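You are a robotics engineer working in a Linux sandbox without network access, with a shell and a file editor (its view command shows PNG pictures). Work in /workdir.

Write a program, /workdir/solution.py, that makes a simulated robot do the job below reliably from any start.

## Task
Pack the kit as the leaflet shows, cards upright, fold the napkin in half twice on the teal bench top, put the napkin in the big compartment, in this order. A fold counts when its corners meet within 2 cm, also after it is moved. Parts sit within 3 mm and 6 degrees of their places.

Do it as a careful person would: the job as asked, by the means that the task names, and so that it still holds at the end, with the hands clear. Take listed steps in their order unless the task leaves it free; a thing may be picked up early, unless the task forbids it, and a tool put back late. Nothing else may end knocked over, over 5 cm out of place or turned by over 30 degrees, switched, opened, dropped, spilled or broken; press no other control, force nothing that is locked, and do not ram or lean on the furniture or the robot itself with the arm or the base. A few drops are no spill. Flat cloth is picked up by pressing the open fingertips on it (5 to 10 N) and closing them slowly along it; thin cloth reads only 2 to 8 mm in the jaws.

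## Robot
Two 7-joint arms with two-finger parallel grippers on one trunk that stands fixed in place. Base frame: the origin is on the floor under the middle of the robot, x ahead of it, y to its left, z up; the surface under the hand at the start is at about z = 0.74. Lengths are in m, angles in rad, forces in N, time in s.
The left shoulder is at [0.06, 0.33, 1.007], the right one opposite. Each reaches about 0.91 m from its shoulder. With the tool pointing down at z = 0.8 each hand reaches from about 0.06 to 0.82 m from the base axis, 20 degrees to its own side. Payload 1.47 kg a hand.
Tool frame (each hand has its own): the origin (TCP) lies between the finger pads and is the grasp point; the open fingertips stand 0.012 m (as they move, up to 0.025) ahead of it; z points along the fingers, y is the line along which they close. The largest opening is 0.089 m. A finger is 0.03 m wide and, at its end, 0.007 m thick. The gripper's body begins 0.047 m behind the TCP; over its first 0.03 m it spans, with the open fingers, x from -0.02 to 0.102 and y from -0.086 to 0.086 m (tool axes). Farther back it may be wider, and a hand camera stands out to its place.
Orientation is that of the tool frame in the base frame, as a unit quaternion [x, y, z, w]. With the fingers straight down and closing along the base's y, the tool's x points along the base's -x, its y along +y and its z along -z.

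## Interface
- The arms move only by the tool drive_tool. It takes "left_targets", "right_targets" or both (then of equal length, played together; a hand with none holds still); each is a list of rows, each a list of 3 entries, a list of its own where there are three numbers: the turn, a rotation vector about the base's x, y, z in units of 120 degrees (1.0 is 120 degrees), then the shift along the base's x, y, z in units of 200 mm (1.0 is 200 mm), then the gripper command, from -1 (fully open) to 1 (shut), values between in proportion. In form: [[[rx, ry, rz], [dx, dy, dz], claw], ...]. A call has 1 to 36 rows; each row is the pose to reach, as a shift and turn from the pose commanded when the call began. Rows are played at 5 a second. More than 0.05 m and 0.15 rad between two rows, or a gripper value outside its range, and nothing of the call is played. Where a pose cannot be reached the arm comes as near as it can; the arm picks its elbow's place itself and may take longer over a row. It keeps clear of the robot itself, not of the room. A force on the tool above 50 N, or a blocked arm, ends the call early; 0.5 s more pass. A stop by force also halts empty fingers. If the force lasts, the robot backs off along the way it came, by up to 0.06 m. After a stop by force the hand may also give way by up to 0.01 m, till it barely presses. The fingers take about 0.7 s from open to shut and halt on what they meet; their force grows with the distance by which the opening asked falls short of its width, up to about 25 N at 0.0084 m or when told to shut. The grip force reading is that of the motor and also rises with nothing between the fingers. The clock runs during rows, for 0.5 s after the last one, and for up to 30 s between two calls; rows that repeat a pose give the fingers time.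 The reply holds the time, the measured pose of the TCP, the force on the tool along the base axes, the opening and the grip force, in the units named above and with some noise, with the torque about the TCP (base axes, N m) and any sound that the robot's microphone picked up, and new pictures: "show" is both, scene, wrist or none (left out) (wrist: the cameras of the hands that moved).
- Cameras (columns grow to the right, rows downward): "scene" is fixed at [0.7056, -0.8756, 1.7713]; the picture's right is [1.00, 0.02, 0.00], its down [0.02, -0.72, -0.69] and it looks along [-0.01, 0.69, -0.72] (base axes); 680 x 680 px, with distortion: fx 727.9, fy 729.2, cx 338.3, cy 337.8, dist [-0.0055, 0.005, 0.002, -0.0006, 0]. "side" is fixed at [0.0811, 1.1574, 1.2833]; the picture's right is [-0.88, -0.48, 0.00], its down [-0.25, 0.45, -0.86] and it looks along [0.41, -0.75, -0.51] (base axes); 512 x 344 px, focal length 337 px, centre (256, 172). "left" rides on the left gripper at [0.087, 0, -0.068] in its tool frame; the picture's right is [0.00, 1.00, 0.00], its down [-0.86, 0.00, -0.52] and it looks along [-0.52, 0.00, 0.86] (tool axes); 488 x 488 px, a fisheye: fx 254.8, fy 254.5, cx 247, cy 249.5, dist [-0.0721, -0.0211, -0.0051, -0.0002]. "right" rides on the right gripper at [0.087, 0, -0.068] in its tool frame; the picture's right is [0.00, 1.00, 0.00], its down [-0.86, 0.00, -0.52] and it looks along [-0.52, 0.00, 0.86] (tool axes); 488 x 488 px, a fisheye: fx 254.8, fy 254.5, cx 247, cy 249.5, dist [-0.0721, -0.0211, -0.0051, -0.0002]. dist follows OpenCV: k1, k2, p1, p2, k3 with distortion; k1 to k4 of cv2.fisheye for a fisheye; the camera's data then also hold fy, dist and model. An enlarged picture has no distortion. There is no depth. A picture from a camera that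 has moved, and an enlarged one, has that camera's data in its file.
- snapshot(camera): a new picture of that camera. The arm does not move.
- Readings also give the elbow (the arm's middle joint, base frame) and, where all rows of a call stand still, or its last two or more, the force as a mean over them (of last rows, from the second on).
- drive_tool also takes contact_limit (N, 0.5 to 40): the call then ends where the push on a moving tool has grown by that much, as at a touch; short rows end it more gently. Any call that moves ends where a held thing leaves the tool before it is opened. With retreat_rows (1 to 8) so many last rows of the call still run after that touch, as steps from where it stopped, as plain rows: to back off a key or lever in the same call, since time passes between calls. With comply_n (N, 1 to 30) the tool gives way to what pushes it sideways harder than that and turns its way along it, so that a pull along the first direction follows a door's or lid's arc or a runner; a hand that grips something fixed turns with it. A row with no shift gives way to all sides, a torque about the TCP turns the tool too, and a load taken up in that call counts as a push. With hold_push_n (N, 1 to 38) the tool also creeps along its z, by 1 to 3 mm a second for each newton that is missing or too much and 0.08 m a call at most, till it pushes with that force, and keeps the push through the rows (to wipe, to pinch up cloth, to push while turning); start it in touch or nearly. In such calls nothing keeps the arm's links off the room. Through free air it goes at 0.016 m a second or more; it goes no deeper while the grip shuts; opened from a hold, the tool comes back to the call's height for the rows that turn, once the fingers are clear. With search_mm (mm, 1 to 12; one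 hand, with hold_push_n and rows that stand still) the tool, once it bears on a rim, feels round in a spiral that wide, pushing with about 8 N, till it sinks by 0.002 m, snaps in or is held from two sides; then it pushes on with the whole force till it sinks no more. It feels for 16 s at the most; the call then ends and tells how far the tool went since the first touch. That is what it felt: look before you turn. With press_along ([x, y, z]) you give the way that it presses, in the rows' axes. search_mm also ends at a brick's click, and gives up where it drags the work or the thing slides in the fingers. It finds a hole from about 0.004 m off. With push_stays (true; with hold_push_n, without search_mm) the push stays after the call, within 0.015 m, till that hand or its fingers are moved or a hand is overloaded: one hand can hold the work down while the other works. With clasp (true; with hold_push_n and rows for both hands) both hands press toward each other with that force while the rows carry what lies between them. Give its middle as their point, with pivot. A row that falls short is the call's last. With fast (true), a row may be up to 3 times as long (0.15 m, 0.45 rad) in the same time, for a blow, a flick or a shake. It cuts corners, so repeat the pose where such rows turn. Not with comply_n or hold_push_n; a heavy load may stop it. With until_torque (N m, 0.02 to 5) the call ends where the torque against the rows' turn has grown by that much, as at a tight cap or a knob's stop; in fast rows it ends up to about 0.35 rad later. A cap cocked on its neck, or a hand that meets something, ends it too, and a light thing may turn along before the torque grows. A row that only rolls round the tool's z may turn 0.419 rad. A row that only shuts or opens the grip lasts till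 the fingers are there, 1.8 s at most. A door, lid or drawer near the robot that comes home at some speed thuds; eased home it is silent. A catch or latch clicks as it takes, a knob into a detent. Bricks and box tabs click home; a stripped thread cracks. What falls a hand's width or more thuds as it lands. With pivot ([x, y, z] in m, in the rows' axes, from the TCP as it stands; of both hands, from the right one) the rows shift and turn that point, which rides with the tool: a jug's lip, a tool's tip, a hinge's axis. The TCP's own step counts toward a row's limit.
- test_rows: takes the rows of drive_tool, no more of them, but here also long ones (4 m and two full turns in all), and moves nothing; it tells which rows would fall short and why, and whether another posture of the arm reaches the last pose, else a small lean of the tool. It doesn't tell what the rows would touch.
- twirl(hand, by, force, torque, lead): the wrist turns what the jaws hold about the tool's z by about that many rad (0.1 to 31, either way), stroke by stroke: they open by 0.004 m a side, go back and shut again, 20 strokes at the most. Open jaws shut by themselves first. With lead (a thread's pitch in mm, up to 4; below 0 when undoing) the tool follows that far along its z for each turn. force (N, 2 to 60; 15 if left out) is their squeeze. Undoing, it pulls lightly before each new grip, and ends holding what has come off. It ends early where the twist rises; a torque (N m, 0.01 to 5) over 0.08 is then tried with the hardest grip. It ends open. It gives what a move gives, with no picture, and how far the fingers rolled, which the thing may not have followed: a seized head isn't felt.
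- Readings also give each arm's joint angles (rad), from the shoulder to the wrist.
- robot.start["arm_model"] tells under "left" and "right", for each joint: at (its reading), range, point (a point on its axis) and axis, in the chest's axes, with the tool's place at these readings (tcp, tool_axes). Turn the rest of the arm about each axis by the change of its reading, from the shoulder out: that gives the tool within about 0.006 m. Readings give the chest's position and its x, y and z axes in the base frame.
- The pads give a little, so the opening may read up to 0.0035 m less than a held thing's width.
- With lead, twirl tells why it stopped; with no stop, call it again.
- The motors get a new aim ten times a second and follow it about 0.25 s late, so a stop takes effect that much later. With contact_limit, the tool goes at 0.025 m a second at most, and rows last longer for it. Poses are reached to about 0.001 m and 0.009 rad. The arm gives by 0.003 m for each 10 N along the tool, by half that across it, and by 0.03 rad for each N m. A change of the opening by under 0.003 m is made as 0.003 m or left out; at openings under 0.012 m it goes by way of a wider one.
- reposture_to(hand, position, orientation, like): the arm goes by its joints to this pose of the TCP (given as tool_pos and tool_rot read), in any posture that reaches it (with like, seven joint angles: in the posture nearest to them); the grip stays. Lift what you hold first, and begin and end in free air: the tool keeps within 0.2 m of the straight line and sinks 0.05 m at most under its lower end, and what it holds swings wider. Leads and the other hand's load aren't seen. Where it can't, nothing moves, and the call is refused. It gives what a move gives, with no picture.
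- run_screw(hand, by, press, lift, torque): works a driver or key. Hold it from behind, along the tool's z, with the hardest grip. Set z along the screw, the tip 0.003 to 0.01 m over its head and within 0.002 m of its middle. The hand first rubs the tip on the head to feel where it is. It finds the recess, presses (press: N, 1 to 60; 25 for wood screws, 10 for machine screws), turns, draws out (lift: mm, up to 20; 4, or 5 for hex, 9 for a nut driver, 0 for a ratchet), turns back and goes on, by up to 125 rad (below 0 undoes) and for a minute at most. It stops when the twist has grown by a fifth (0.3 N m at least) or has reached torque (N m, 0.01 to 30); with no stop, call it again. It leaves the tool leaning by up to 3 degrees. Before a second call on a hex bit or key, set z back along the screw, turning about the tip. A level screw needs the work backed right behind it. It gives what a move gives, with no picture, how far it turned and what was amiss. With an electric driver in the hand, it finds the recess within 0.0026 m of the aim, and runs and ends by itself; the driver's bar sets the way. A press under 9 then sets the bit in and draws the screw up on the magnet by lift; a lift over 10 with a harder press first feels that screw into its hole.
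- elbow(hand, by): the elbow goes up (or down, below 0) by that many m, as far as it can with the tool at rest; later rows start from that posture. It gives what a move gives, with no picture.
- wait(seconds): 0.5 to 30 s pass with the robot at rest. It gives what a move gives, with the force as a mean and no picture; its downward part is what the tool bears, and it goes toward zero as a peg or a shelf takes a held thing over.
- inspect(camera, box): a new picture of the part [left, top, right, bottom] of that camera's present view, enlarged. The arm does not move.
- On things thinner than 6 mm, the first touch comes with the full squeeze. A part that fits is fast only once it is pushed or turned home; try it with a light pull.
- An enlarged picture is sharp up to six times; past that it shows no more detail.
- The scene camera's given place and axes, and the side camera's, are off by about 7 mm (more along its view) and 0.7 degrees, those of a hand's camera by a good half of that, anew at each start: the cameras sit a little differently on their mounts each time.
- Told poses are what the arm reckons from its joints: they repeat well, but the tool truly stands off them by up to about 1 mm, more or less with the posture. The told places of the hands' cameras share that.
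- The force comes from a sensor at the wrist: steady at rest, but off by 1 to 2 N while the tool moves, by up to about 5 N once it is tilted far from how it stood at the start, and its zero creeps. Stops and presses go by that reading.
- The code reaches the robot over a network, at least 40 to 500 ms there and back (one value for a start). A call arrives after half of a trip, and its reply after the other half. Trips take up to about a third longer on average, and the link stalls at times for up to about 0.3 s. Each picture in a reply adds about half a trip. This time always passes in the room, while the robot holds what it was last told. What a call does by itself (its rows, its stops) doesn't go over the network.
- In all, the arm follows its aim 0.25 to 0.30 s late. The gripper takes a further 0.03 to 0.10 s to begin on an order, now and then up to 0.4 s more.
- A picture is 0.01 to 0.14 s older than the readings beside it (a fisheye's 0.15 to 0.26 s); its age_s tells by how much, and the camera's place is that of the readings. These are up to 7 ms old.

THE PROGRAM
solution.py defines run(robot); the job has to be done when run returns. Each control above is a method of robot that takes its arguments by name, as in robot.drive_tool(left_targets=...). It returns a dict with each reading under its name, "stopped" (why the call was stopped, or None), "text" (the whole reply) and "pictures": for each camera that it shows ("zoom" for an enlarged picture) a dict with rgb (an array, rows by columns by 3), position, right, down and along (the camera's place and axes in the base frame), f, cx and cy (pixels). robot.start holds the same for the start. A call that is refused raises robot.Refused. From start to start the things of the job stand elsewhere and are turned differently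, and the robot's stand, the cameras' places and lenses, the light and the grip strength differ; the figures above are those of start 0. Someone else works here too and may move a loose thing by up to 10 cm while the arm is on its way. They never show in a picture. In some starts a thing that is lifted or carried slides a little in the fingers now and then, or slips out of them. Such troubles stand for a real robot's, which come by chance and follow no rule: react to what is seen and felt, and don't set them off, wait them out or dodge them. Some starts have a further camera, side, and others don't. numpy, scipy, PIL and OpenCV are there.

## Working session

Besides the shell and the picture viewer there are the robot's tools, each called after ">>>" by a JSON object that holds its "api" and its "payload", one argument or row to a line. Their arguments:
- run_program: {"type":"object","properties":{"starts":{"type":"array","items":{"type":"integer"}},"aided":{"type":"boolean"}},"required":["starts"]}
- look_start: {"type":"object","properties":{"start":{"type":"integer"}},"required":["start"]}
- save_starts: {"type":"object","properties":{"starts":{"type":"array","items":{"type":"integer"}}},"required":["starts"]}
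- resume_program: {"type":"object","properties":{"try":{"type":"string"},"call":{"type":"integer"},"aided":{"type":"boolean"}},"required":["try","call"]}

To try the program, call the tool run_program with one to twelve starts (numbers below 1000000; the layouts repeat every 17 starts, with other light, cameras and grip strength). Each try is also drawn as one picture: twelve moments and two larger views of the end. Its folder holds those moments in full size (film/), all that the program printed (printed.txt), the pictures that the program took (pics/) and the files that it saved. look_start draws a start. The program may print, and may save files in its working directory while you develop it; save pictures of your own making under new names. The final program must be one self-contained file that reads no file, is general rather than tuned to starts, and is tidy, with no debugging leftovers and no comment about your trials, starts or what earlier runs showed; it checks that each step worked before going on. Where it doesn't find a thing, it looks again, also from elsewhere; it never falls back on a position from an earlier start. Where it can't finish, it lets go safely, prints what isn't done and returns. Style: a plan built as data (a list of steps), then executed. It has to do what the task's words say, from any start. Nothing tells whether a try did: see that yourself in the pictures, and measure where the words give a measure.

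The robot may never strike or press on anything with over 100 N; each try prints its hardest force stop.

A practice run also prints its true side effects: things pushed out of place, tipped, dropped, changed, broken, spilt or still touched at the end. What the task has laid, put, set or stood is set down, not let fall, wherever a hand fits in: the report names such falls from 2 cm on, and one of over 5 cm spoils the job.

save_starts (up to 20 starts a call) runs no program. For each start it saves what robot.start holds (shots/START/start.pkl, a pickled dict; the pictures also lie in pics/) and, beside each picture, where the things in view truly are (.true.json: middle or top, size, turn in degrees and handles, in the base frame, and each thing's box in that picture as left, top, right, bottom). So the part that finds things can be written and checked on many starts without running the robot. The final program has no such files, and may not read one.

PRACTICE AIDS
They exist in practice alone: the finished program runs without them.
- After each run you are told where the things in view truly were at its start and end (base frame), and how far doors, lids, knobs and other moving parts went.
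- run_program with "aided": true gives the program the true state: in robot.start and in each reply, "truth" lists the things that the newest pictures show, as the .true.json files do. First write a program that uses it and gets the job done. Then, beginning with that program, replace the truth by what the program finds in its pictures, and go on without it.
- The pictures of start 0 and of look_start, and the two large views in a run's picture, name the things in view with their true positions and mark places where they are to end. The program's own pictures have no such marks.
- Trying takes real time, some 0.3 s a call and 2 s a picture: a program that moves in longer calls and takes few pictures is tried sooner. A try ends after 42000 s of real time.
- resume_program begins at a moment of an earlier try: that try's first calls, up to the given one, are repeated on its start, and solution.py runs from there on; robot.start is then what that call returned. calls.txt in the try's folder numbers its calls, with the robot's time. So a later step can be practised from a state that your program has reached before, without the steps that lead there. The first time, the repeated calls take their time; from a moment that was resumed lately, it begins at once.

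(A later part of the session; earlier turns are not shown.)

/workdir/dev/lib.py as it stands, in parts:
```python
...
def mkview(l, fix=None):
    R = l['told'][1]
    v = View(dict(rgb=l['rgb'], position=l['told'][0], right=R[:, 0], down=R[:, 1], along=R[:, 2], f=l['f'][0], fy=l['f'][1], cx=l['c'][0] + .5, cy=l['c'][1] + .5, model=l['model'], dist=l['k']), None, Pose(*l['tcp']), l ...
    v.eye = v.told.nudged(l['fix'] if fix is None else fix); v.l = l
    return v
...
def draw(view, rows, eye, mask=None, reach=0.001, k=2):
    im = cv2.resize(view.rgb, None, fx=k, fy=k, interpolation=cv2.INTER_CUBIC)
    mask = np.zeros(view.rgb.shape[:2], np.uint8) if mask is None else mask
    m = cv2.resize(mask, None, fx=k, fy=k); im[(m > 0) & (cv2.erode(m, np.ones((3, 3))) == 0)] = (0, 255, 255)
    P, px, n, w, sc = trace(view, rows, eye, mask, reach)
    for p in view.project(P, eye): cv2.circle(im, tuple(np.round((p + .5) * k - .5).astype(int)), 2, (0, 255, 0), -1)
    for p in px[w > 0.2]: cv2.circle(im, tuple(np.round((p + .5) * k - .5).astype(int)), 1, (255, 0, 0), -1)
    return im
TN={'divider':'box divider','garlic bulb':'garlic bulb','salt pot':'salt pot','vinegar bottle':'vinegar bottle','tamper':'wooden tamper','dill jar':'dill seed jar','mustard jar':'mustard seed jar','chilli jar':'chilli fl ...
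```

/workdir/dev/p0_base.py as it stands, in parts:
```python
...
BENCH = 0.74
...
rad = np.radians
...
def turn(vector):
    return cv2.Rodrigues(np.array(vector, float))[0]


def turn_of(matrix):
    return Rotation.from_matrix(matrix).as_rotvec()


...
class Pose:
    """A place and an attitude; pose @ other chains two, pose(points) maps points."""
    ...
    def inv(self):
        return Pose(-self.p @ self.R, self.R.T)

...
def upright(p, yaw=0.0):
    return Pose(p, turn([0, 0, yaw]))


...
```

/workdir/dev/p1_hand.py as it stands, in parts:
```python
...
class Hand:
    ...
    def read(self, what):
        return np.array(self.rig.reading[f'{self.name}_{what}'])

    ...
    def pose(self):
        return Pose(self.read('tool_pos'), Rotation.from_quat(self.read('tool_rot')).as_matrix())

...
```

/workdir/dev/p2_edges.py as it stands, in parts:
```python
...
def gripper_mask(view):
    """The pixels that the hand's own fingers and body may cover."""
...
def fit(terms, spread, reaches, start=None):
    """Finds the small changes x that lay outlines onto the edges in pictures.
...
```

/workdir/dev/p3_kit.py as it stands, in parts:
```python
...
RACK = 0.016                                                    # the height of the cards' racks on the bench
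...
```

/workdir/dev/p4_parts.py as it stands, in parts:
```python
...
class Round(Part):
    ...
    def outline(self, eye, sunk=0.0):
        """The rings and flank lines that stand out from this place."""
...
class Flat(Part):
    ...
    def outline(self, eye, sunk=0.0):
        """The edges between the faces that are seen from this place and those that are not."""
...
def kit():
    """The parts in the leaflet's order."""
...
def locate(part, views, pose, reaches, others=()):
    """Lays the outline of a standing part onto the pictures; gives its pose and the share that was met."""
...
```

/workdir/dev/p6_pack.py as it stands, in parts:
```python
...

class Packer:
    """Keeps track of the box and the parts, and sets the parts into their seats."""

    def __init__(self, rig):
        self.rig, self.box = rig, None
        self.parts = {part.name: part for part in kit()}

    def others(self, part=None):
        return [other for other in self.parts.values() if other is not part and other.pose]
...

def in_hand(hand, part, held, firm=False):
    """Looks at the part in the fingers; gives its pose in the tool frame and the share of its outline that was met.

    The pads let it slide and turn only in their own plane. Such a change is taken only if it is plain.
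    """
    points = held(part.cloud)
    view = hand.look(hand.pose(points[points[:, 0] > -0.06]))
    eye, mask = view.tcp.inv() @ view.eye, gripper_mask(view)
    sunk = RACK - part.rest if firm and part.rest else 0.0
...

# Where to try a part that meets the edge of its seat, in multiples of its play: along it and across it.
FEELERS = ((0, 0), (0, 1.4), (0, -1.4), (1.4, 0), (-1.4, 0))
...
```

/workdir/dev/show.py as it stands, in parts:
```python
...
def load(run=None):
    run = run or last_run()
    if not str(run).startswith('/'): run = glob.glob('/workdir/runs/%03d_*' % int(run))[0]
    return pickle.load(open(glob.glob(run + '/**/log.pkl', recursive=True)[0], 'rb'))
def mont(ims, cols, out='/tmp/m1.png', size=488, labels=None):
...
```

>>> {"api": "run_program", "payload": {
  "starts": [2,3,4,9,10,11],
  "aided": true
}}

```text
start 2: the program ran to its end; ended at 117 s after 73 calls; force stops 0; side effects: none; picture: runs/032_start2/film.png
truly, at the start (base frame, m): gift box middle [0.568, 0.052, 0.758], turned -92.0 degrees; dill seed jar middle [0.302, -0.126, 0.773], turned 165.0 degrees; mustard seed jar middle [0.623, -0.242, 0.773], turned 55.0 degrees; chilli flake jar middle [0.612, -0.331, 0.773], turned 174.0 degrees; peppercorn jar middle [0.555, -0.254, 0.773], turned 91.0 degrees; garlic bulb middle [0.38, -0.127, 0.766], turned 72.0 degrees; salt pot middle [0.54, -0.163, 0.769], turned -179.0 degrees; vinegar bottle middle [0.884, -0.171, 0.793], turned -49.0 degrees; wooden tamper middle [0.702, -0.194, 0.785], turned 160.0 degrees; box divider middle [0.595, -0.109, 0.767], turned -1.0 degrees; gift card middle [0.765, -0.112, 0.773], turned -1.0 degrees; kit price ticket middle [0.794, -0.246, 0.769], turned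 -89.0 degrees; napkin middle [0.586, 0.447, 0.742], its own corners [[0.391, 0.543, 0.741], [0.49, 0.254, 0.741], [0.783, 0.348, 0.741], [0.679, 0.645, 0.741]], 93% lying open; teal bench top top [0.613, 0.19, 0.74], turned -90.0 degrees; big compartment top [0.512, 0.054, 0.746], turned -92.0 degrees; cup tread middle [0.488, -0.71, 0.746], turned -90.0 degrees
truly, at the end (base frame, m): gift box middle [0.568, 0.052, 0.758], turned -92.0 degrees; dill seed jar middle [0.302, -0.126, 0.773], turned 165.0 degrees; mustard seed jar middle [0.623, -0.242, 0.773], turned 55.0 degrees; chilli flake jar middle [0.612, -0.331, 0.773], turned 174.0 degrees; peppercorn jar middle [0.555, -0.254, 0.773], turned 91.0 degrees; garlic bulb middle [0.349, -0.171, 0.756], turned -175.0 degrees; salt pot middle [0.54, -0.163, 0.769], turned -179.0 degrees; vinegar bottle middle [0.884, -0.171, 0.793], turned -49.0 degrees; wooden tamper middle [0.702, -0.194, 0.785], turned 160.0 degrees; box divider middle [0.624, 0.049, 0.769], turned 88.0 degrees; gift card middle [0.765, -0.112, 0.773], turned -1.0 degrees; kit price ticket middle [0.794, -0.246, 0.769], turned -89.0 degrees; napkin middle [0.586, 0.447, 0.742], its own corners [[0.391, 0.543, 0.741], [0.49, 0.254, 0.741], [0.783, 0.348, 0.741], [0.679, 0.645, 0.741]], 93% lying open; teal bench top top [0.613, 0.19, 0.74], turned -90.0 degrees; big compartment top [0.512, 0.054, 0.746], turned -92.0 degrees; divider rack middle [0.65, -0.11, 0.748], turned -1.0 degrees
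TROUBLE slip

start 3: the program ran to its end; ended at 295 s after 189 calls; force stops 0; side effects: pk vinegar is still touched; picture: runs/032_start3/film.png
truly, at the start (base frame, m): gift box middle [0.51, -0.079, 0.758], turned -89.0 degrees; dill seed jar middle [0.599, -0.325, 0.773], turned 15.0 degrees; mustard seed jar middle [0.759, -0.476, 0.773], turned -62.0 degrees; chilli flake jar middle [0.596, -0.38, 0.773], turned 160.0 degrees; peppercorn jar middle [0.459, -0.283, 0.773], turned -54.0 degrees; garlic bulb middle [0.688, -0.356, 0.766], turned -167.0 degrees; salt pot middle [0.444, -0.487, 0.769], turned 60.0 degrees; vinegar bottle middle [0.577, -0.496, 0.793], turned 111.0 degrees; wooden tamper middle [0.905, -0.324, 0.785], turned 159.0 degrees; box divider middle [0.629, -0.26, 0.767], turned 1.0 degrees; gift card middle [0.799, -0.258, 0.773], turned 1.0 degrees; kit price ticket middle [0.759, -0.338, 0.769], turned -105.0 degrees; napkin middle [0.637, 0.262, 0.742], its own corners [[0.471, 0.403, 0.741], [0.497, 0.098, 0.741], [0.803, 0.117, 0.741], [0.777, 0.431, 0.741]], 93% lying open; teal bench top top [0.613, 0.04, 0.74], turned -90.0 degrees; big compartment top [0.454, -0.081, 0.746], turned -89.0 degrees; divider rack middle [0.684, -0.26, 0.748], turned 1.0 degrees
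truly, at the end (base frame, m): gift box middle [0.51, -0.08, 0.758], turned -89.0 degrees; dill seed jar middle [0.599, -0.325, 0.773], turned 15.0 degrees; mustard seed jar middle [0.759, -0.476, 0.773], turned -62.0 degrees; chilli flake jar middle [0.596, -0.38, 0.773], turned 160.0 degrees; peppercorn jar middle [0.459, -0.283, 0.773], turned -54.0 degrees; garlic bulb middle [0.652, 0.003, 0.772], turned -176.0 degrees; salt pot middle [0.654, -0.05, 0.775], turned 111.0 degrees; vinegar bottle middle [0.65, -0.104, 0.817], turned 155.0 degrees; wooden tamper middle [0.905, -0.324, 0.785], turned 159.0 degrees; box divider middle [0.564, -0.078, 0.769], turned 91.0 degrees; gift card middle [0.799, -0.258, 0.773], turned 1.0 degrees; kit price ticket middle [0.759, -0.338, 0.769], turned -105.0 degrees; napkin middle [0.637, 0.262, 0.742], its own corners [[0.471, 0.403, 0.741], [0.497, 0.098, 0.741], [0.803, 0.117, 0.741], [0.777, 0.431, 0.741]], 93% lying open; teal bench top top [0.613, 0.04, 0.74], turned -90.0 degrees; big compartment top [0.454, -0.081, 0.746], turned -89.0 degrees; divider rack middle [0.684, -0.26, 0.748], turned 1.0 degrees
TROUBLE not in

start 4: the program ran to its end; ended at 423 s after 224 calls; force stops 0; side effects: none; picture: runs/032_start4/film.png
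truly, at the start (base frame, m): gift box middle [0.631, -0.161, 0.758], turned -90.0 degrees; dill seed jar middle [0.597, -0.43, 0.773], turned 55.0 degrees; mustard seed jar middle [0.303, -0.295, 0.773], turned -2.0 degrees; chilli flake jar middle [0.916, -0.206, 0.773], turned -141.0 degrees; peppercorn jar middle [0.402, -0.322, 0.773], turned 72.0 degrees; garlic bulb middle [0.419, -0.427, 0.766], turned -168.0 degrees; salt pot middle [0.703, -0.442, 0.769], turned 52.0 degrees; vinegar bottle middle [0.656, -0.549, 0.793], turned -92.0 degrees; wooden tamper middle [0.495, -0.56, 0.785], turned 176.0 degrees; box divider middle [0.576, -0.321, 0.767], turned 1.0 degrees; gift card middle [0.746, -0.319, 0.773], turned 1.0 degrees; kit price ticket middle [0.822, -0.39, 0.769], turned -72.0 degrees; napkin middle [0.563, 0.199, 0.742], its own corners [[0.405, 0.349, 0.741], [0.414, 0.043, 0.741], [0.721, 0.045, 0.741], [0.712, 0.36, 0.741]], 92% lying open; teal bench top top [0.613, -0.01, 0.74], turned -90.0 degrees; big compartment top [0.575, -0.161, 0.746], turned -90.0 degrees; divider rack middle [0.631, -0.321, 0.748], turned 1.0 degrees
truly, at the end (base frame, m): gift box middle [0.631, -0.16, 0.758], turned -90.0 degrees; dill seed jar middle [0.72, -0.08, 0.779], turned 85.0 degrees; mustard seed jar middle [0.72, -0.134, 0.779], turned 9.0 degrees; chilli flake jar middle [0.721, -0.187, 0.779], turned -81.0 degrees; peppercorn jar middle [0.72, -0.24, 0.779], turned 52.0 degrees; garlic bulb middle [0.776, -0.081, 0.772], turned 162.0 degrees; salt pot middle [0.776, -0.134, 0.775], turned 82.0 degrees; vinegar bottle middle [0.776, -0.188, 0.799], turned -62.0 degrees; wooden tamper middle [0.776, -0.241, 0.791], turned -124.0 degrees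; box divider middle [0.687, -0.16, 0.769], turned 90.0 degrees; gift card middle [0.457, -0.124, 0.773], turned 90.0 degrees; kit price ticket middle [0.46, -0.219, 0.769], turned -90.0 degrees; napkin middle [0.563, 0.199, 0.742], its own corners [[0.405, 0.349, 0.741], [0.414, 0.043, 0.741], [0.721, 0.045, 0.741], [0.712, 0.36, 0.741]], 92% lying open; teal bench top top [0.613, -0.01, 0.74], turned -90.0 degrees; big compartment top [0.575, -0.161, 0.746], turned -90.0 degrees; cup tread middle [0.488, -0.91, 0.746], turned -90.0 degrees

start 9: the program ran to its end; ended at 402 s after 233 calls; force stops 0; side effects: none; picture: runs/032_start9/film.png
truly, at the start (base frame, m): gift box middle [0.628, -0.052, 0.758], turned -91.0 degrees; dill seed jar middle [0.62, -0.397, 0.773], turned 153.0 degrees; mustard seed jar middle [0.483, -0.329, 0.773], turned -65.0 degrees; chilli flake jar middle [0.695, -0.274, 0.773], turned 47.0 degrees; peppercorn jar middle [0.513, -0.44, 0.773], turned -20.0 degrees; garlic bulb middle [0.69, -0.454, 0.766], turned 136.0 degrees; salt pot middle [0.575, -0.311, 0.769], turned 104.0 degrees; vinegar bottle middle [0.815, -0.398, 0.793], turned 61.0 degrees; wooden tamper middle [0.672, -0.348, 0.785], turned 90.0 degrees; box divider middle [0.573, -0.215, 0.767], turned 0.0 degrees; gift card middle [0.743, -0.214, 0.773], turned 0.0 degrees; kit price ticket middle [0.861, -0.306, 0.769], turned -97.0 degrees; napkin middle [0.583, 0.301, 0.742], its own corners [[0.415, 0.439, 0.741], [0.446, 0.134, 0.741], [0.752, 0.159, 0.741], [0.72, 0.473, 0.741]], 92% lying open; teal bench top top [0.613, 0.09, 0.74], turned -90.0 degrees; big compartment top [0.572, -0.052, 0.746], turned -91.0 degrees;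 cup tread middle [0.488, -0.81, 0.746], turned -90.0 degrees
truly, at the end (base frame, m): gift box middle [0.629, -0.052, 0.758], turned -91.0 degrees; dill seed jar middle [0.717, 0.027, 0.779], turned -167.0 degrees; mustard seed jar middle [0.717, -0.027, 0.779], turned -35.0 degrees; chilli flake jar middle [0.717, -0.078, 0.779], turned 56.0 degrees; peppercorn jar middle [0.717, -0.132, 0.779], turned 9.0 degrees; garlic bulb middle [0.774, 0.027, 0.772], turned 95.0 degrees; salt pot middle [0.773, -0.027, 0.775], turned 83.0 degrees; vinegar bottle middle [0.772, -0.079, 0.799], turned 90.0 degrees; wooden tamper middle [0.773, -0.133, 0.791], turned 120.0 degrees; box divider middle [0.684, -0.053, 0.769], turned 89.0 degrees; gift card middle [0.458, -0.014, 0.773], turned 89.0 degrees; kit price ticket middle [0.453, -0.107, 0.769], turned -91.0 degrees; napkin middle [0.583, 0.301, 0.742], its own corners [[0.415, 0.439, 0.741], [0.446, 0.134, 0.741], [0.752, 0.159, 0.741], [0.72, 0.473, 0.741]], 92% lying open; teal bench top top [0.613, 0.09, 0.74], turned -90.0 degrees; big compartment top [0.573, -0.051, 0.746], turned -91.0 degrees; cup tread middle [0.488, -0.81, 0.746], turned -90.0 degrees

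start 10: the program ran to its end; ended at 212 s after 147 calls; force stops 0; side effects: pk divider is still touched; picture: runs/032_start10/film.png
truly, at the start (base frame, m): gift box middle [0.581, -0.028, 0.758], turned -92.0 degrees; dill seed jar middle [0.395, -0.299, 0.773], turned -117.0 degrees; mustard seed jar middle [0.856, -0.262, 0.773], turned -14.0 degrees; chilli flake jar middle [0.62, -0.315, 0.773], turned -172.0 degrees; peppercorn jar middle [0.504, -0.463, 0.773], turned 13.0 degrees; garlic bulb middle [0.366, -0.386, 0.766], turned 112.0 degrees; salt pot middle [0.938, -0.289, 0.769], turned 136.0 degrees; vinegar bottle middle [0.519, -0.307, 0.793], turned 26.0 degrees; wooden tamper middle [0.593, -0.395, 0.785], turned 179.0 degrees; box divider middle [0.584, -0.208, 0.767], turned 2.0 degrees; gift card middle [0.754, -0.201, 0.773], turned 2.0 degrees; kit price ticket middle [0.703, -0.38, 0.769], turned -73.0 degrees; napkin middle [0.604, 0.291, 0.742], its own corners [[0.469, 0.461, 0.741], [0.435, 0.156, 0.741], [0.739, 0.117, 0.741], [0.774, 0.43, 0.741]], 92% lying open; teal bench top top [0.613, 0.09, 0.74], turned -90.0 degrees; big compartment top [0.526, -0.026, 0.746], turned -92.0 degrees; divider rack middle [0.639, -0.206, 0.748], turned 2.0 degrees
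truly, at the end (base frame, m): gift box middle [0.582, -0.026, 0.758], turned -92.0 degrees; dill seed jar middle [0.395, -0.299, 0.773], turned -117.0 degrees; mustard seed jar middle [0.856, -0.262, 0.773], turned -14.0 degrees; chilli flake jar middle [0.62, -0.315, 0.773], turned -172.0 degrees; peppercorn jar middle [0.504, -0.463, 0.773], turned 13.0 degrees; garlic bulb middle [0.366, -0.386, 0.766], turned 112.0 degrees; salt pot middle [0.938, -0.289, 0.769], turned 136.0 degrees; vinegar bottle middle [0.519, -0.307, 0.793], turned 26.0 degrees; wooden tamper middle [0.593, -0.395, 0.785], turned 179.0 degrees; box divider middle [0.637, -0.033, 0.81], turned 88.0 degrees; gift card middle [0.754, -0.201, 0.773], turned 2.0 degrees; napkin middle [0.604, 0.291, 0.742], its own corners [[0.469, 0.461, 0.741], [0.435, 0.156, 0.741], [0.739, 0.117, 0.741], [0.774, 0.43, 0.741]], 92% lying open; teal bench top top [0.613, 0.09, 0.74], turned -90.0 degrees; big compartment top [0.526, -0.024, 0.746], turned -92.0 degrees; divider rack middle [0.639, -0.206, 0.748], turned 2.0 degrees; short ticket block middle [0.703, -0.38, 0.748], turned -73.0 degrees
TROUBLE not in

start 11: the program ran to its end; ended at 279 s after 186 calls; force stops 0; side effects: pk vinegar is still touched; picture: runs/032_start11/film.png
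truly, at the start (base frame, m): gift box middle [0.576, -0.142, 0.758], turned -85.0 degrees; dill seed jar middle [0.677, -0.525, 0.773], turned -157.0 degrees; mustard seed jar middle [0.644, -0.418, 0.773], turned -173.0 degrees; chilli flake jar middle [0.866, -0.337, 0.773], turned 50.0 degrees; peppercorn jar middle [0.528, -0.514, 0.773], turned -112.0 degrees; garlic bulb middle [0.704, -0.415, 0.766], turned -147.0 degrees; salt pot middle [0.507, -0.441, 0.769], turned 86.0 degrees; vinegar bottle middle [0.365, -0.49, 0.793], turned 17.0 degrees; wooden tamper middle [0.354, -0.382, 0.785], turned -50.0 degrees; box divider middle [0.55, -0.344, 0.767], turned -1.0 degrees; gift card middle [0.72, -0.345, 0.773], turned -1.0 degrees; kit price ticket middle [0.855, -0.428, 0.769], turned -71.0 degrees; napkin middle [0.594, 0.24, 0.742], its own corners [[0.439, 0.393, 0.741], [0.442, 0.087, 0.741], [0.749, 0.084, 0.741], [0.745, 0.399, 0.741]], 92% lying open; teal bench top top [0.613, -0.01, 0.74], turned -90.0 degrees; big compartment top [0.52, -0.147, 0.746], turned -85.0 degrees; divider rack middle [0.605, -0.345, 0.748], turned -1.0 degrees
truly, at the end (base frame, m): gift box middle [0.576, -0.143, 0.758], turned -85.0 degrees; dill seed jar middle [0.677, -0.525, 0.773], turned -157.0 degrees; mustard seed jar middle [0.644, -0.418, 0.773], turned -173.0 degrees; chilli flake jar middle [0.866, -0.337, 0.773], turned 50.0 degrees; peppercorn jar middle [0.528, -0.514, 0.773], turned -112.0 degrees; garlic bulb middle [0.712, -0.051, 0.772], turned 178.0 degrees; salt pot middle [0.717, -0.103, 0.775], turned 115.0 degrees; vinegar bottle middle [0.717, -0.158, 0.817], turned 60.0 degrees; wooden tamper middle [0.354, -0.382, 0.785], turned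 -50.0 degrees; box divider middle [0.63, -0.138, 0.769], turned 95.0 degrees; gift card middle [0.72, -0.345, 0.773], turned -1.0 degrees; kit price ticket middle [0.855, -0.428, 0.769], turned -71.0 degrees; napkin middle [0.594, 0.24, 0.742], its own corners [[0.439, 0.393, 0.741], [0.442, 0.087, 0.741], [0.749, 0.084, 0.741], [0.745, 0.399, 0.741]], 92% lying open; teal bench top top [0.613, -0.01, 0.74], turned -90.0 degrees; big compartment top [0.52, -0.148, 0.746], turned -85.0 degrees; divider rack middle [0.605, -0.345, 0.748], turned -1.0 degrees
TROUBLE not in
```

```bash
cd /workdir; f(){ cat $(find runs/032_start$1 -name said.txt); }; f 2 | tail -8; echo; f 3 | grep -A14 '^ *[0-9]* vinegar'; echo;  f 10 | head -16; echo; f 11 | grep -A13 '^ *[0-9]* vinegar'; for s in 2 3 4 9 10 11; do f $s | grep -E ' cal |survey' | tr '\n' ' '; echo; done
```

```text
 22   true-believed [0.4,-0.2,0.2] tilt 0
 22  aim (0, 0) 2 [-0.2,-0.0,-1.4] [2.3,0.5,-1.7]
 22   down 3 [-0.3,0.3,0.3] [0.1,0.1,0.1]
 22 garlic bulb right 35.00 5.19 True
 23  pre None [0.1,0.0,0.0] -0.0000 0.68
 24  grip -0.0018 [0.5,0.3,0.3] 0.74
 24  CARRY stopped in row 5 (right hand): the held thing left the tool; the commanded pose is now the measured one
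 24   true-believed [-68.4,-74.2,-82.3] tilt 106

 30 vinegar bottle right 20.00 0.01 True
 31  pre None [-0.7,0.5,0.0] -0.0000 0.88
 32  grip 0.0007 [0.0,0.2,0.0] 0.82
 33  box [0.0,0.3,-0.9,-0.0,-0.0,-0.2] 0.99 145
 34   inhand 0.39 0.84 [0.8,-0.1,0.8] [-0.4,0.6,-0.1]
 34  held [0.8,-0.1,0.8] [-0.4,0.6,-0.1] 0.84
 34   true-believed [0.5,-0.5,-0.6] tilt 1
 34  aim (0, 0) 0 [-0.0,0.4,2.5] [1.0,2.0,1.8]
 34   down 3 [1.1,-0.4,2.3] [0.3,-0.4,-0.1]
 34   down 7 [1.0,-0.2,2.3] [-1.0,-1.5,5.4]
 34  aim (0, 1.4) 0 [-0.6,-0.3,1.3] [0.7,2.1,3.7]
 34   down 3 [0.1,1.0,2.2] [0.1,0.1,-1.1]
 34   down 7 [1.0,1.1,2.2] [-0.5,-0.4,4.6]
 34  aim (0, -1.4) 0 [0.0,-0.1,1.0] [0.2,0.5,-6.7]
 34   down 3 [1.5,-1.7,2.3] [0.6,0.6,0.1]

  7 left cal [0.4,2.0,13.1,-2.2,-2.0,-3.3] 0.97
 14 right cal [-2.2,0.7,-1.4,0.4,-0.4,1.1] 0.98
 18 survey []
 18 divider right 15.00 1.70 True
 19  pre None [-0.4,-0.6,0.0] -0.17 0.98
 20  grip 0.00 [0.2,-0.2,0.1] 1.00
 21  box [-0.1,-0.2,-0.3,0.0,0.0,0.0] 0.96 184
 22   inhand 0.61 0.83 [1.6,0.1,6.2] [-0.0,-6.9,0.2]
 22  held [1.6,0.1,6.2] [-0.0,-6.9,0.2] 0.83
 22   true-believed [0.2,-3.6,-1.2] tilt 1
 22  aim (0, 0) 3 [1.0,-0.6,-4.0] [-1.7,-4.8,-3.8]
 22   down 3 [0.2,-1.3,13.9] [0.2,0.5,1.7]
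 22   down 7 [-0.1,-1.1,13.8] [0.0,0.2,0.5]
 22  aim (0, 1.4) 0 [-0.5,-0.1,1.0] [-3.1,2.4,-2.2]
 22   down 3 [0.2,1.5,14.0] [0.0,-0.4,0.8]
 22   down 7 [0.2,1.5,14.0] [0.1,-0.2,0.2]

 30 vinegar bottle right 15.00 0.12 True
 31  pre None [-0.8,-0.5,0.0] -0.0000 0.86
 32  grip 0.0008 [-0.5,0.2,-0.1] 0.81
 33  box [-0.1,-0.2,-0.8,-0.0,0.0,-0.4] 0.78 147
 34   inhand 0.42 0.73 [-0.6,-0.1,1.6] [-0.3,-16.3,-0.1]
 34  held [-0.6,-0.1,1.6] [-0.3,-16.3,-0.1] 0.73
 34   true-believed [-0.7,0.0,-2.4] tilt 0
 34  aim (0, 0) 0 [-0.4,-0.3,1.4] [-0.5,3.7,2.0]
 34   down 3 [0.4,0.1,2.9] [0.5,-0.3,-0.4]
 34   down 7 [0.2,0.1,2.9] [0.1,-0.3,4.0]
 34  aim (0, 1.4) 0 [-0.2,0.4,2.3] [-0.5,3.7,2.0]
 34   down 3 [1.0,1.2,3.0] [0.3,-0.4,0.0]
 34   down 7 [1.4,1.5,2.6] [-0.5,-0.8,4.3]
 34  aim (0, -1.4) 3 [-0.5,0.4,-3.2] [-0.5,3.7,2.0]
  7 left cal [3.0,-1.0,-1.1,5.1,-2.1,0.6] 0.93  14 right cal [-1.6,0.5,-2.2,1.3,0.7,-9.4] 0.84  18 survey [] 
  7 left cal [1.6,-2.4,-3.6,2.6,-7.2,2.2] 0.95  14 right cal [3.0,0.9,4.6,-0.0,0.1,-0.4] 0.95  18 survey [] 
  7 left cal [6.6,6.1,-4.5,1.7,-3.7,-1.8] 0.82  14 right cal [2.5,0.6,10.0,-0.4,-6.1,-3.3] 0.90  18 survey [] 
  7 left cal [5.2,-5.0,3.7,1.4,-4.9,-1.7] 0.84  14 right cal [0.4,-0.8,0.6,-0.3,-1.3,0.4] 0.97  18 survey [] 
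  7 left cal [0.4,2.0,13.1,-2.2,-2.0,-3.3] 0.97  14 right cal [-2.2,0.7,-1.4,0.4,-0.4,1.1] 0.98  18 survey [] 
  7 left cal [1.0,-2.4,5.5,0.7,1.0,2.6] 0.94  14 right cal [1.7,4.0,1.2,0.6,2.5,-8.5] 0.74  18 survey [] 
```

```bash
cd /workdir; python3 - <<'E'
import sys; sys.path.insert(0,'dev')
from lib import *
ims=[];lab=[]
for s,idx in ((2,[22,23,24,25]),(10,[19,20,21,23]),(11,[30,31,32,33])):
    L=load(f'/workdir/runs/032_start{s}')
    for i in idx:
        l=L[i]; im=l['rgb']
        if 'held' in l and i!=23 or (s==10 and i==23 and 'held' in l):
            v=mkview(l); p=[q for q in kit() if q.name==l['part']][0]; eye=(v.tcp@Pose(*l['held'])).inv()@v.eye; im=draw(v,p.outline(eye),eye,gripper_mask(v),k=1)
        ims.append(im); lab.append(f"{s} {i} {l['tag']}")
mont(ims,4,size=420,labels=lab)
E
tail -12 runs/032_start2/calls.txt | cut -c1-200
```

```text
62 104.9 s drive_tool
63 105.0 s inspect
64 106.2 s drive_tool
65 109.9 s drive_tool
66 111.3 s drive_tool
67 111.3 s inspect
68 112.7 s drive_tool
69 114.2 s drive_tool
70 116.7 s wait
71 116.8 s snapshot
72 116.9 s snapshot
73 117.0 s snapshot
```

View /tmp/m1.png

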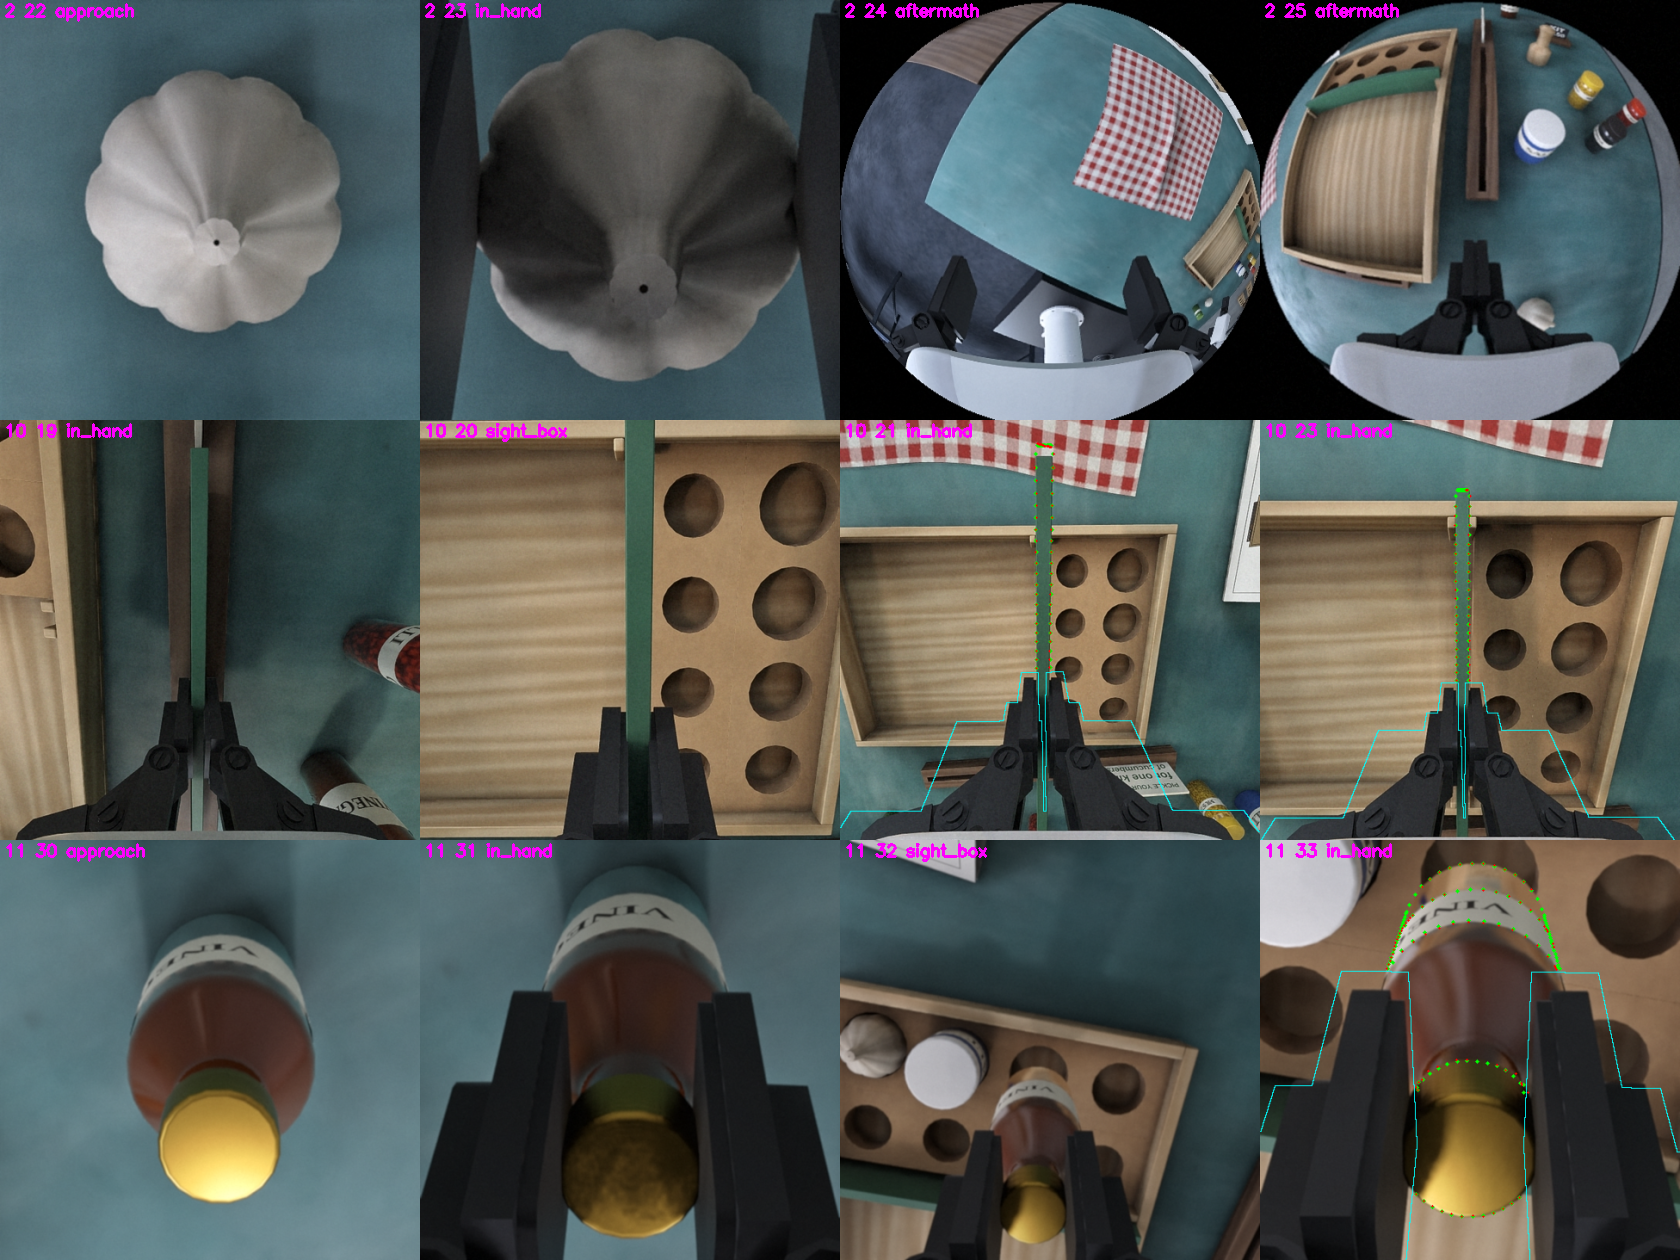

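```bash
cd /workdir; f(){ cat $(find runs/032_start$1 -name said.txt); }; f 10 | grep -E 'inhand|true-b|box' | tail -6; for s in 4 9; do f $s | sed -n '/gift card/,$p' | cut -c1-90; done; for s in 3 4 9 11; do f $s | grep -E 'inhand' | awk '$3<0.7 || $4>$3+0.1' | cut -c1-70| head -5; done; grep -h ' down' runs/032_start{3,4,9,11}/*/said.txt runs/032_start{3,4,9,11}/said.txt 2>/dev/null | wc -l
```

```text
 23  box [0.3,0.4,-0.2,0.2,-0.0,0.0] 1.00 227
 24   inhand 0.41 0.57 [-3.1,-0.0,2.9] [0.1,-40.5,-0.2]
 24   true-believed [-0.1,-2.5,7.8] tilt 8
 25  box [-0.3,0.9,-0.4,0.1,0.0,1.6] 0.99 166
 26   inhand 0.53 0.70 [3.2,0.0,-2.9] [0.0,25.2,-0.0]
 26   true-believed [-0.8,-5.0,5.6] tilt 8
 54 gift card right 25.00 2.09 True
 55  pre None [1.9,-0.0,-0.0] 0.51 0.83
 56  grip -0.0001 [-0.2,-0.1,-0.1] 1.00
 57  box [0.2,0.4,0.2,0.0,0.0,0.8] 1.00 29
 58   inhand 1.00 1.00 [0.1,0.0,0.4] [-0.1,7.8,0.0]
 58  held [-0.0,0.0,-0.0] [0.1,0.0,0.1] 1.00
 58   true-believed [1.1,-0.1,0.1] tilt 0
 58  aim (0, 0) 0 [-0.5,0.1,1.7] [-1.8,-0.1,-0.7]
 58   down 3 [-0.3,-0.1,10.0] [1.0,0.5,-0.2]
 58   down 7 [-1.0,-0.1,-0.4] [-0.3,-0.4,3.0]
 58 price ticket right 15.00 5.38 True
 59  pre None [0.8,-0.2,-0.0] -0.51 0.99
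 60  grip 0.0001 [-0.3,0.0,-0.1] 0.92
 61  box [-0.4,-0.9,0.0,0.0,-0.0,-2.5] 0.69 51
 62   inhand 0.49 1.00 [-1.4,0.3,0.1] [0.2,-19.6,-0.2]
 62  held [-1.4,0.3,0.1] [0.2,-19.6,-0.2] 1.00
 62   true-believed [1.9,-0.4,0.2] tilt 0
 62  aim (0, 0) 1 [0.0,0.2,-0.3] [6.0,-2.7,0.6]
 62   down 3 [0.6,-0.0,-0.8] [0.3,0.5,0.2]
 54 gift card right 25.00 1.54 True
 55  pre None [0.5,-1.3,0.0] -0.45 0.95
 56  grip -0.0002 [-1.0,0.7,-0.5] 1.00
 57  box [0.1,-0.0,0.1,0.0,0.0,1.1] 1.00 29
 58   inhand 1.00 1.00 [-0.1,0.0,0.1] [0.0,6.0,0.1]
 58  held [-0.0,0.0,-0.0] [-0.0,-0.0,0.0] 1.00
 58   true-believed [0.1,1.3,0.3] tilt 0
 58  aim (0, 0) 2 [0.0,-0.2,-1.2] [3.7,3.4,-0.9]
 58   down 3 [-0.2,-0.7,0.0] [0.1,0.2,0.4]
 58 price ticket right 35.00 2.34 True
 59  pre None [-0.2,0.0,-0.0] -0.29 0.99
 60  grip 0.0001 [0.0,-0.4,0.0] 0.89
 61  box [-0.0,0.8,-0.4,0.0,-0.0,2.4] 0.99 70
 62   inhand 0.49 1.00 [-1.6,0.2,0.7] [-0.5,-9.0,0.3]
 62  held [-1.6,0.2,0.7] [-0.5,-9.0,0.3] 1.00
 62   true-believed [0.9,1.2,1.1] tilt 0
 62  aim (0, 0) 3 [-0.0,0.5,-2.9] [-2.2,2.8,-2.1]
 62   down 3 [0.2,0.4,-0.9] [0.7,-0.1,0.5]
 30   inhand 0.38 0.59 [-0.1,-0.2,4.2] [0.0,92.1,0.0]
 34   inhand 0.39 0.84 [0.8,-0.1,0.8] [-0.4,0.6,-0.1]
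 36   inhand 0.70 0.98 [1.8,0.3,-1.2] [-1.6,3.8,-0.6]
 38   inhand 0.78 0.96 [1.6,0.0,0.6] [-1.0,17.1,-0.3]
 34   inhand 0.63 0.73 [0.8,0.1,-2.2] [1.5,-15.4,0.5]
 62   inhand 0.49 1.00 [-1.4,0.3,0.1] [0.2,-19.6,-0.2]
 22   inhand 0.69 1.00 [-0.3,0.1,1.1] [-0.0,-21.0,0.0]
 34   inhand 0.67 0.76 [-0.2,-0.4,-1.4] [-0.2,-18.3,-0.1]
 62   inhand 0.49 1.00 [-1.6,0.2,0.7] [-0.5,-9.0,0.3]
 30   inhand 0.36 0.98 [-1.1,0.0,5.5] [-0.2,0.4,-0.0]
 34   inhand 0.42 0.73 [-0.6,-0.1,1.6] [-0.3,-16.3,-0.1]
 36   inhand 0.52 0.92 [2.7,0.1,-0.4] [-0.9,20.1,-0.2]
 38   inhand 0.70 0.94 [2.1,0.0,0.6] [-0.7,21.6,-0.2]
88
```

```bash
cd /workdir
python3 - <<'E'
s=open('dev/p6_pack.py').read()
a=s.index("def in_hand("); b=s.index("# Where to try a part")
s=s[:a]+s[b:]
s=s.replace('''class Packer:''','''class Hold:
    """A part in the fingers, with its pose in the tool frame.

    Later changes are measured against how it looked when it was gripped, so that errors of its model drop out.
    """

    def __init__(self, hand, part, standing, view=None):
        self.hand, self.part, self.pose = hand, part, hand.pose.inv() @ standing
        view = view or self.look()
        standing, self.met = locate(part, [view], standing, (0.002, 0.001, 0.0007))
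        self.pose = view.tcp.inv() @ standing
        self.seen, self.clear = self.match(view, self.pose, (0.001, 0.0005, 0.003), (0.001, 0.0007))

    def look(self):
        points = self.pose(self.part.cloud)
        return self.hand.look(self.hand.pose(points[points[:, 0] > -0.06]), pad=10)

    def match(self, view, start, freedom, reaches):
        """Fits the outline, free by so much to sink, to shift level and to turn between the pads."""
        def moved(x):
            return Pose(x[0] * down + x[1] * np.cross([0, 1, 0], down) + [0, x[2], 0], turn([x[3], x[4], x[5]])) @ start

        def outline(eye):
            rows = self.part.outline(eye)
            return rows[rows[:, 2] > RACK] if self.part.rest else rows

        down, eye = -view.tcp.R[2], view.tcp.inv() @ view.eye
        spread = [*freedom[:2], 0.0005, 0.001, freedom[2], 0.001]
        x, met, count = fit([(view, gripper_mask(view), outline, lambda x: moved(x).inv() @ eye)], spread, reaches)
        return moved(x), met * (count > 12)

    def check(self, view=None):
        """Looks whether the part has slid or turned in the fingers; tells if it was made out."""
        view = view or self.look()
        down = -view.tcp.R[2]
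        tries = [self.match(view, self.seen + drop * down, (0.01, 0.0001, 0.001), (0.002, 0.001, 0.0007))
                 for drop in (0, 0.004, 0.008, 0.013)]
        seen, met = max(tries, key=lambda found: found[1])
        self.how = 'sunk', met
        if met < self.clear - 0.12:
            tries = [self.match(view, Pose(drop * down, turn([0, pitch, 0])) @ self.seen, (0.01, 0.01, 0.2), (0.004, 0.002, 0.001, 0.0007))
                     for drop in (0, 0.006, 0.012) for pitch in (0, -0.08, 0.08, -0.16, 0.16)]
            seen, met = max([(seen, met + 0.1)] + tries, key=lambda found: found[1])
            self.how += ('free', max(t[1] for t in tries))
        if met > 0.4:
            self.pose, self.seen = seen @ self.seen.inv() @ self.pose, seen
        return met > 0.4


class Packer:''')
open('dev/p6_pack.py','w').write(s)
E
cat > /tmp/a.py <<'E'
import sys; sys.path.insert(0,'dev')
from lib import *
class H: pass
for run in sys.argv[1:]:
  for d in sorted(glob.glob(f'runs/{run}*')):
    L=load('/workdir/'+d); parts={p.name:p for p in kit()}; last=None
    for i,l in enumerate(L):
        if 'held' not in l or l['tag'] not in('in_hand','look'): continue
        p=parts[l['part']]
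        tr=lambda l:{t['name']:t for t in (l['truth']['things'] if isinstance(l['truth'],dict) else l['truth'])}.get(TN[p.name])
        if p is not last:
            if L[i-2]['tag'] not in('in_hand','look'): continue
            g=mkview(L[i-2]); h=H(); h.pose=g.tcp; t=tr(L[i-2]) or tr(L[i-3])
            st=upright([*t['centre'][:2],BENCH+p.rest],rad(t['yaw']) if p.rest else g.tcp.yaw)
            hold=Hold(h,p,st,g); p0=hold.pose; t0=g.tcp.inv()(t['centre']); last=p
        v=mkview(l); ok=hold.check(v); t=tr(l)
        if not t: continue
        c=[0,0,p.height/2]; Rw=turn([0,0,-v.tcp.yaw])@v.tcp.R
        est=Rw@(hold.pose(c)-p0(c))*1000; tru=Rw@(v.tcp.inv()(t['centre'])-t0)*1000; pitch=np.degrees(turn_of(hold.pose.R@p0.R.T)[1])
        if len(hold.how)>2 or abs(est-tru).max()>1.2 or abs(tru).max()>2 or t['tilt']>1: print(d[-4:],i,p.name[:6],f'{hold.met:.2f} {hold.clear:.2f}',[round(float(a),2) for a in hold.how[1::2]],'est',est.round(1),round(pitch,1),'true',tru.round(1),t['tilt'])
E
OMP_NUM_THREADS=1 python3 /tmp/a.py 032
```

```text
rt10 21 divide 1.00 1.00 [0.98] est [ 0.  -0.1 -5.5] 0.0 true [-0.7 -0.2 -6.5] 1
rt10 23 divide 1.00 1.00 [0.66, 0.78] est [-1.7 -0.2 -5.9] -7.0 true [-2.5  0.4 -3.6] 8
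rt10 25 divide 1.00 1.00 [0.88, 0.9] est [ -1.   -0.1 -15.8] -7.0 true [-2.2  0.2 -1.9] 8
rt11 21 divide 1.00 1.00 [0.81, 0.85] est [ 0.  -0.3 -0.2] 0.0 true [-0.2  0.5  0.1] 0
rt11 29 salt p 0.84 0.85 [0.97] est [-0.1 -0.  -5.5] 0.0 true [ 0.  -0.3 -6. ] 0
rt11 33 vinega 0.81 0.81 [0.69] est [-0.1  0.1 -4.1] -0.1 true [ 0.3 -0.1 -4.5] 0
rt11 35 vinega 0.81 0.81 [0.88] est [ 1.   0.  -2.6] 0.3 true [ 1.7 -0.4 -4. ] 2
rt11 37 vinega 0.81 0.81 [0.49, 0.95] est [ 2.9 -0.1 -1.1] 1.4 true [ 1.9 -0.8 -4.2] 2
art2 23 garlic 0.50 0.51 [0.0, 0.0] est [0. 0. 0.] 0.0 true [ 132.2 -236.8  165.8] 0
art3 29 salt p 0.85 0.86 [0.98] est [-0.1  0.1 -5.2] -0.0 true [-0.1 -0.3 -4.8] 0
art3 33 vinega 0.81 0.80 [0.85] est [ 0.6  0.2 -1.7] 0.2 true [ 0.4 -1.1 -1.9] 1
art3 37 vinega 0.81 0.80 [0.75] est [2.3 0.  0.8] 0.8 true [ 2.1 -0.2 -1.4] 2
art4 21 divide 1.00 1.00 [0.96] est [ 0.  -0.1 -2.1] 0.0 true [-1.8  0.5 -0.2] 0
art4 33 vinega 0.85 0.86 [0.65, 0.74] est [-0.  -0.1 -0. ] -0.0 true [ 0.4  0.3 -0.3] 0
art9 21 divide 0.87 0.87 [0.98] est [ 0.  -0.1 -1.5] 0.0 true [ 0.7 -0.5 -0.1] 0
art9 57 gift c 1.00 1.00 [1.0] est [-0.  -0.   2.7] -0.0 true [ 0.7 -0.6  0.5] 0
```

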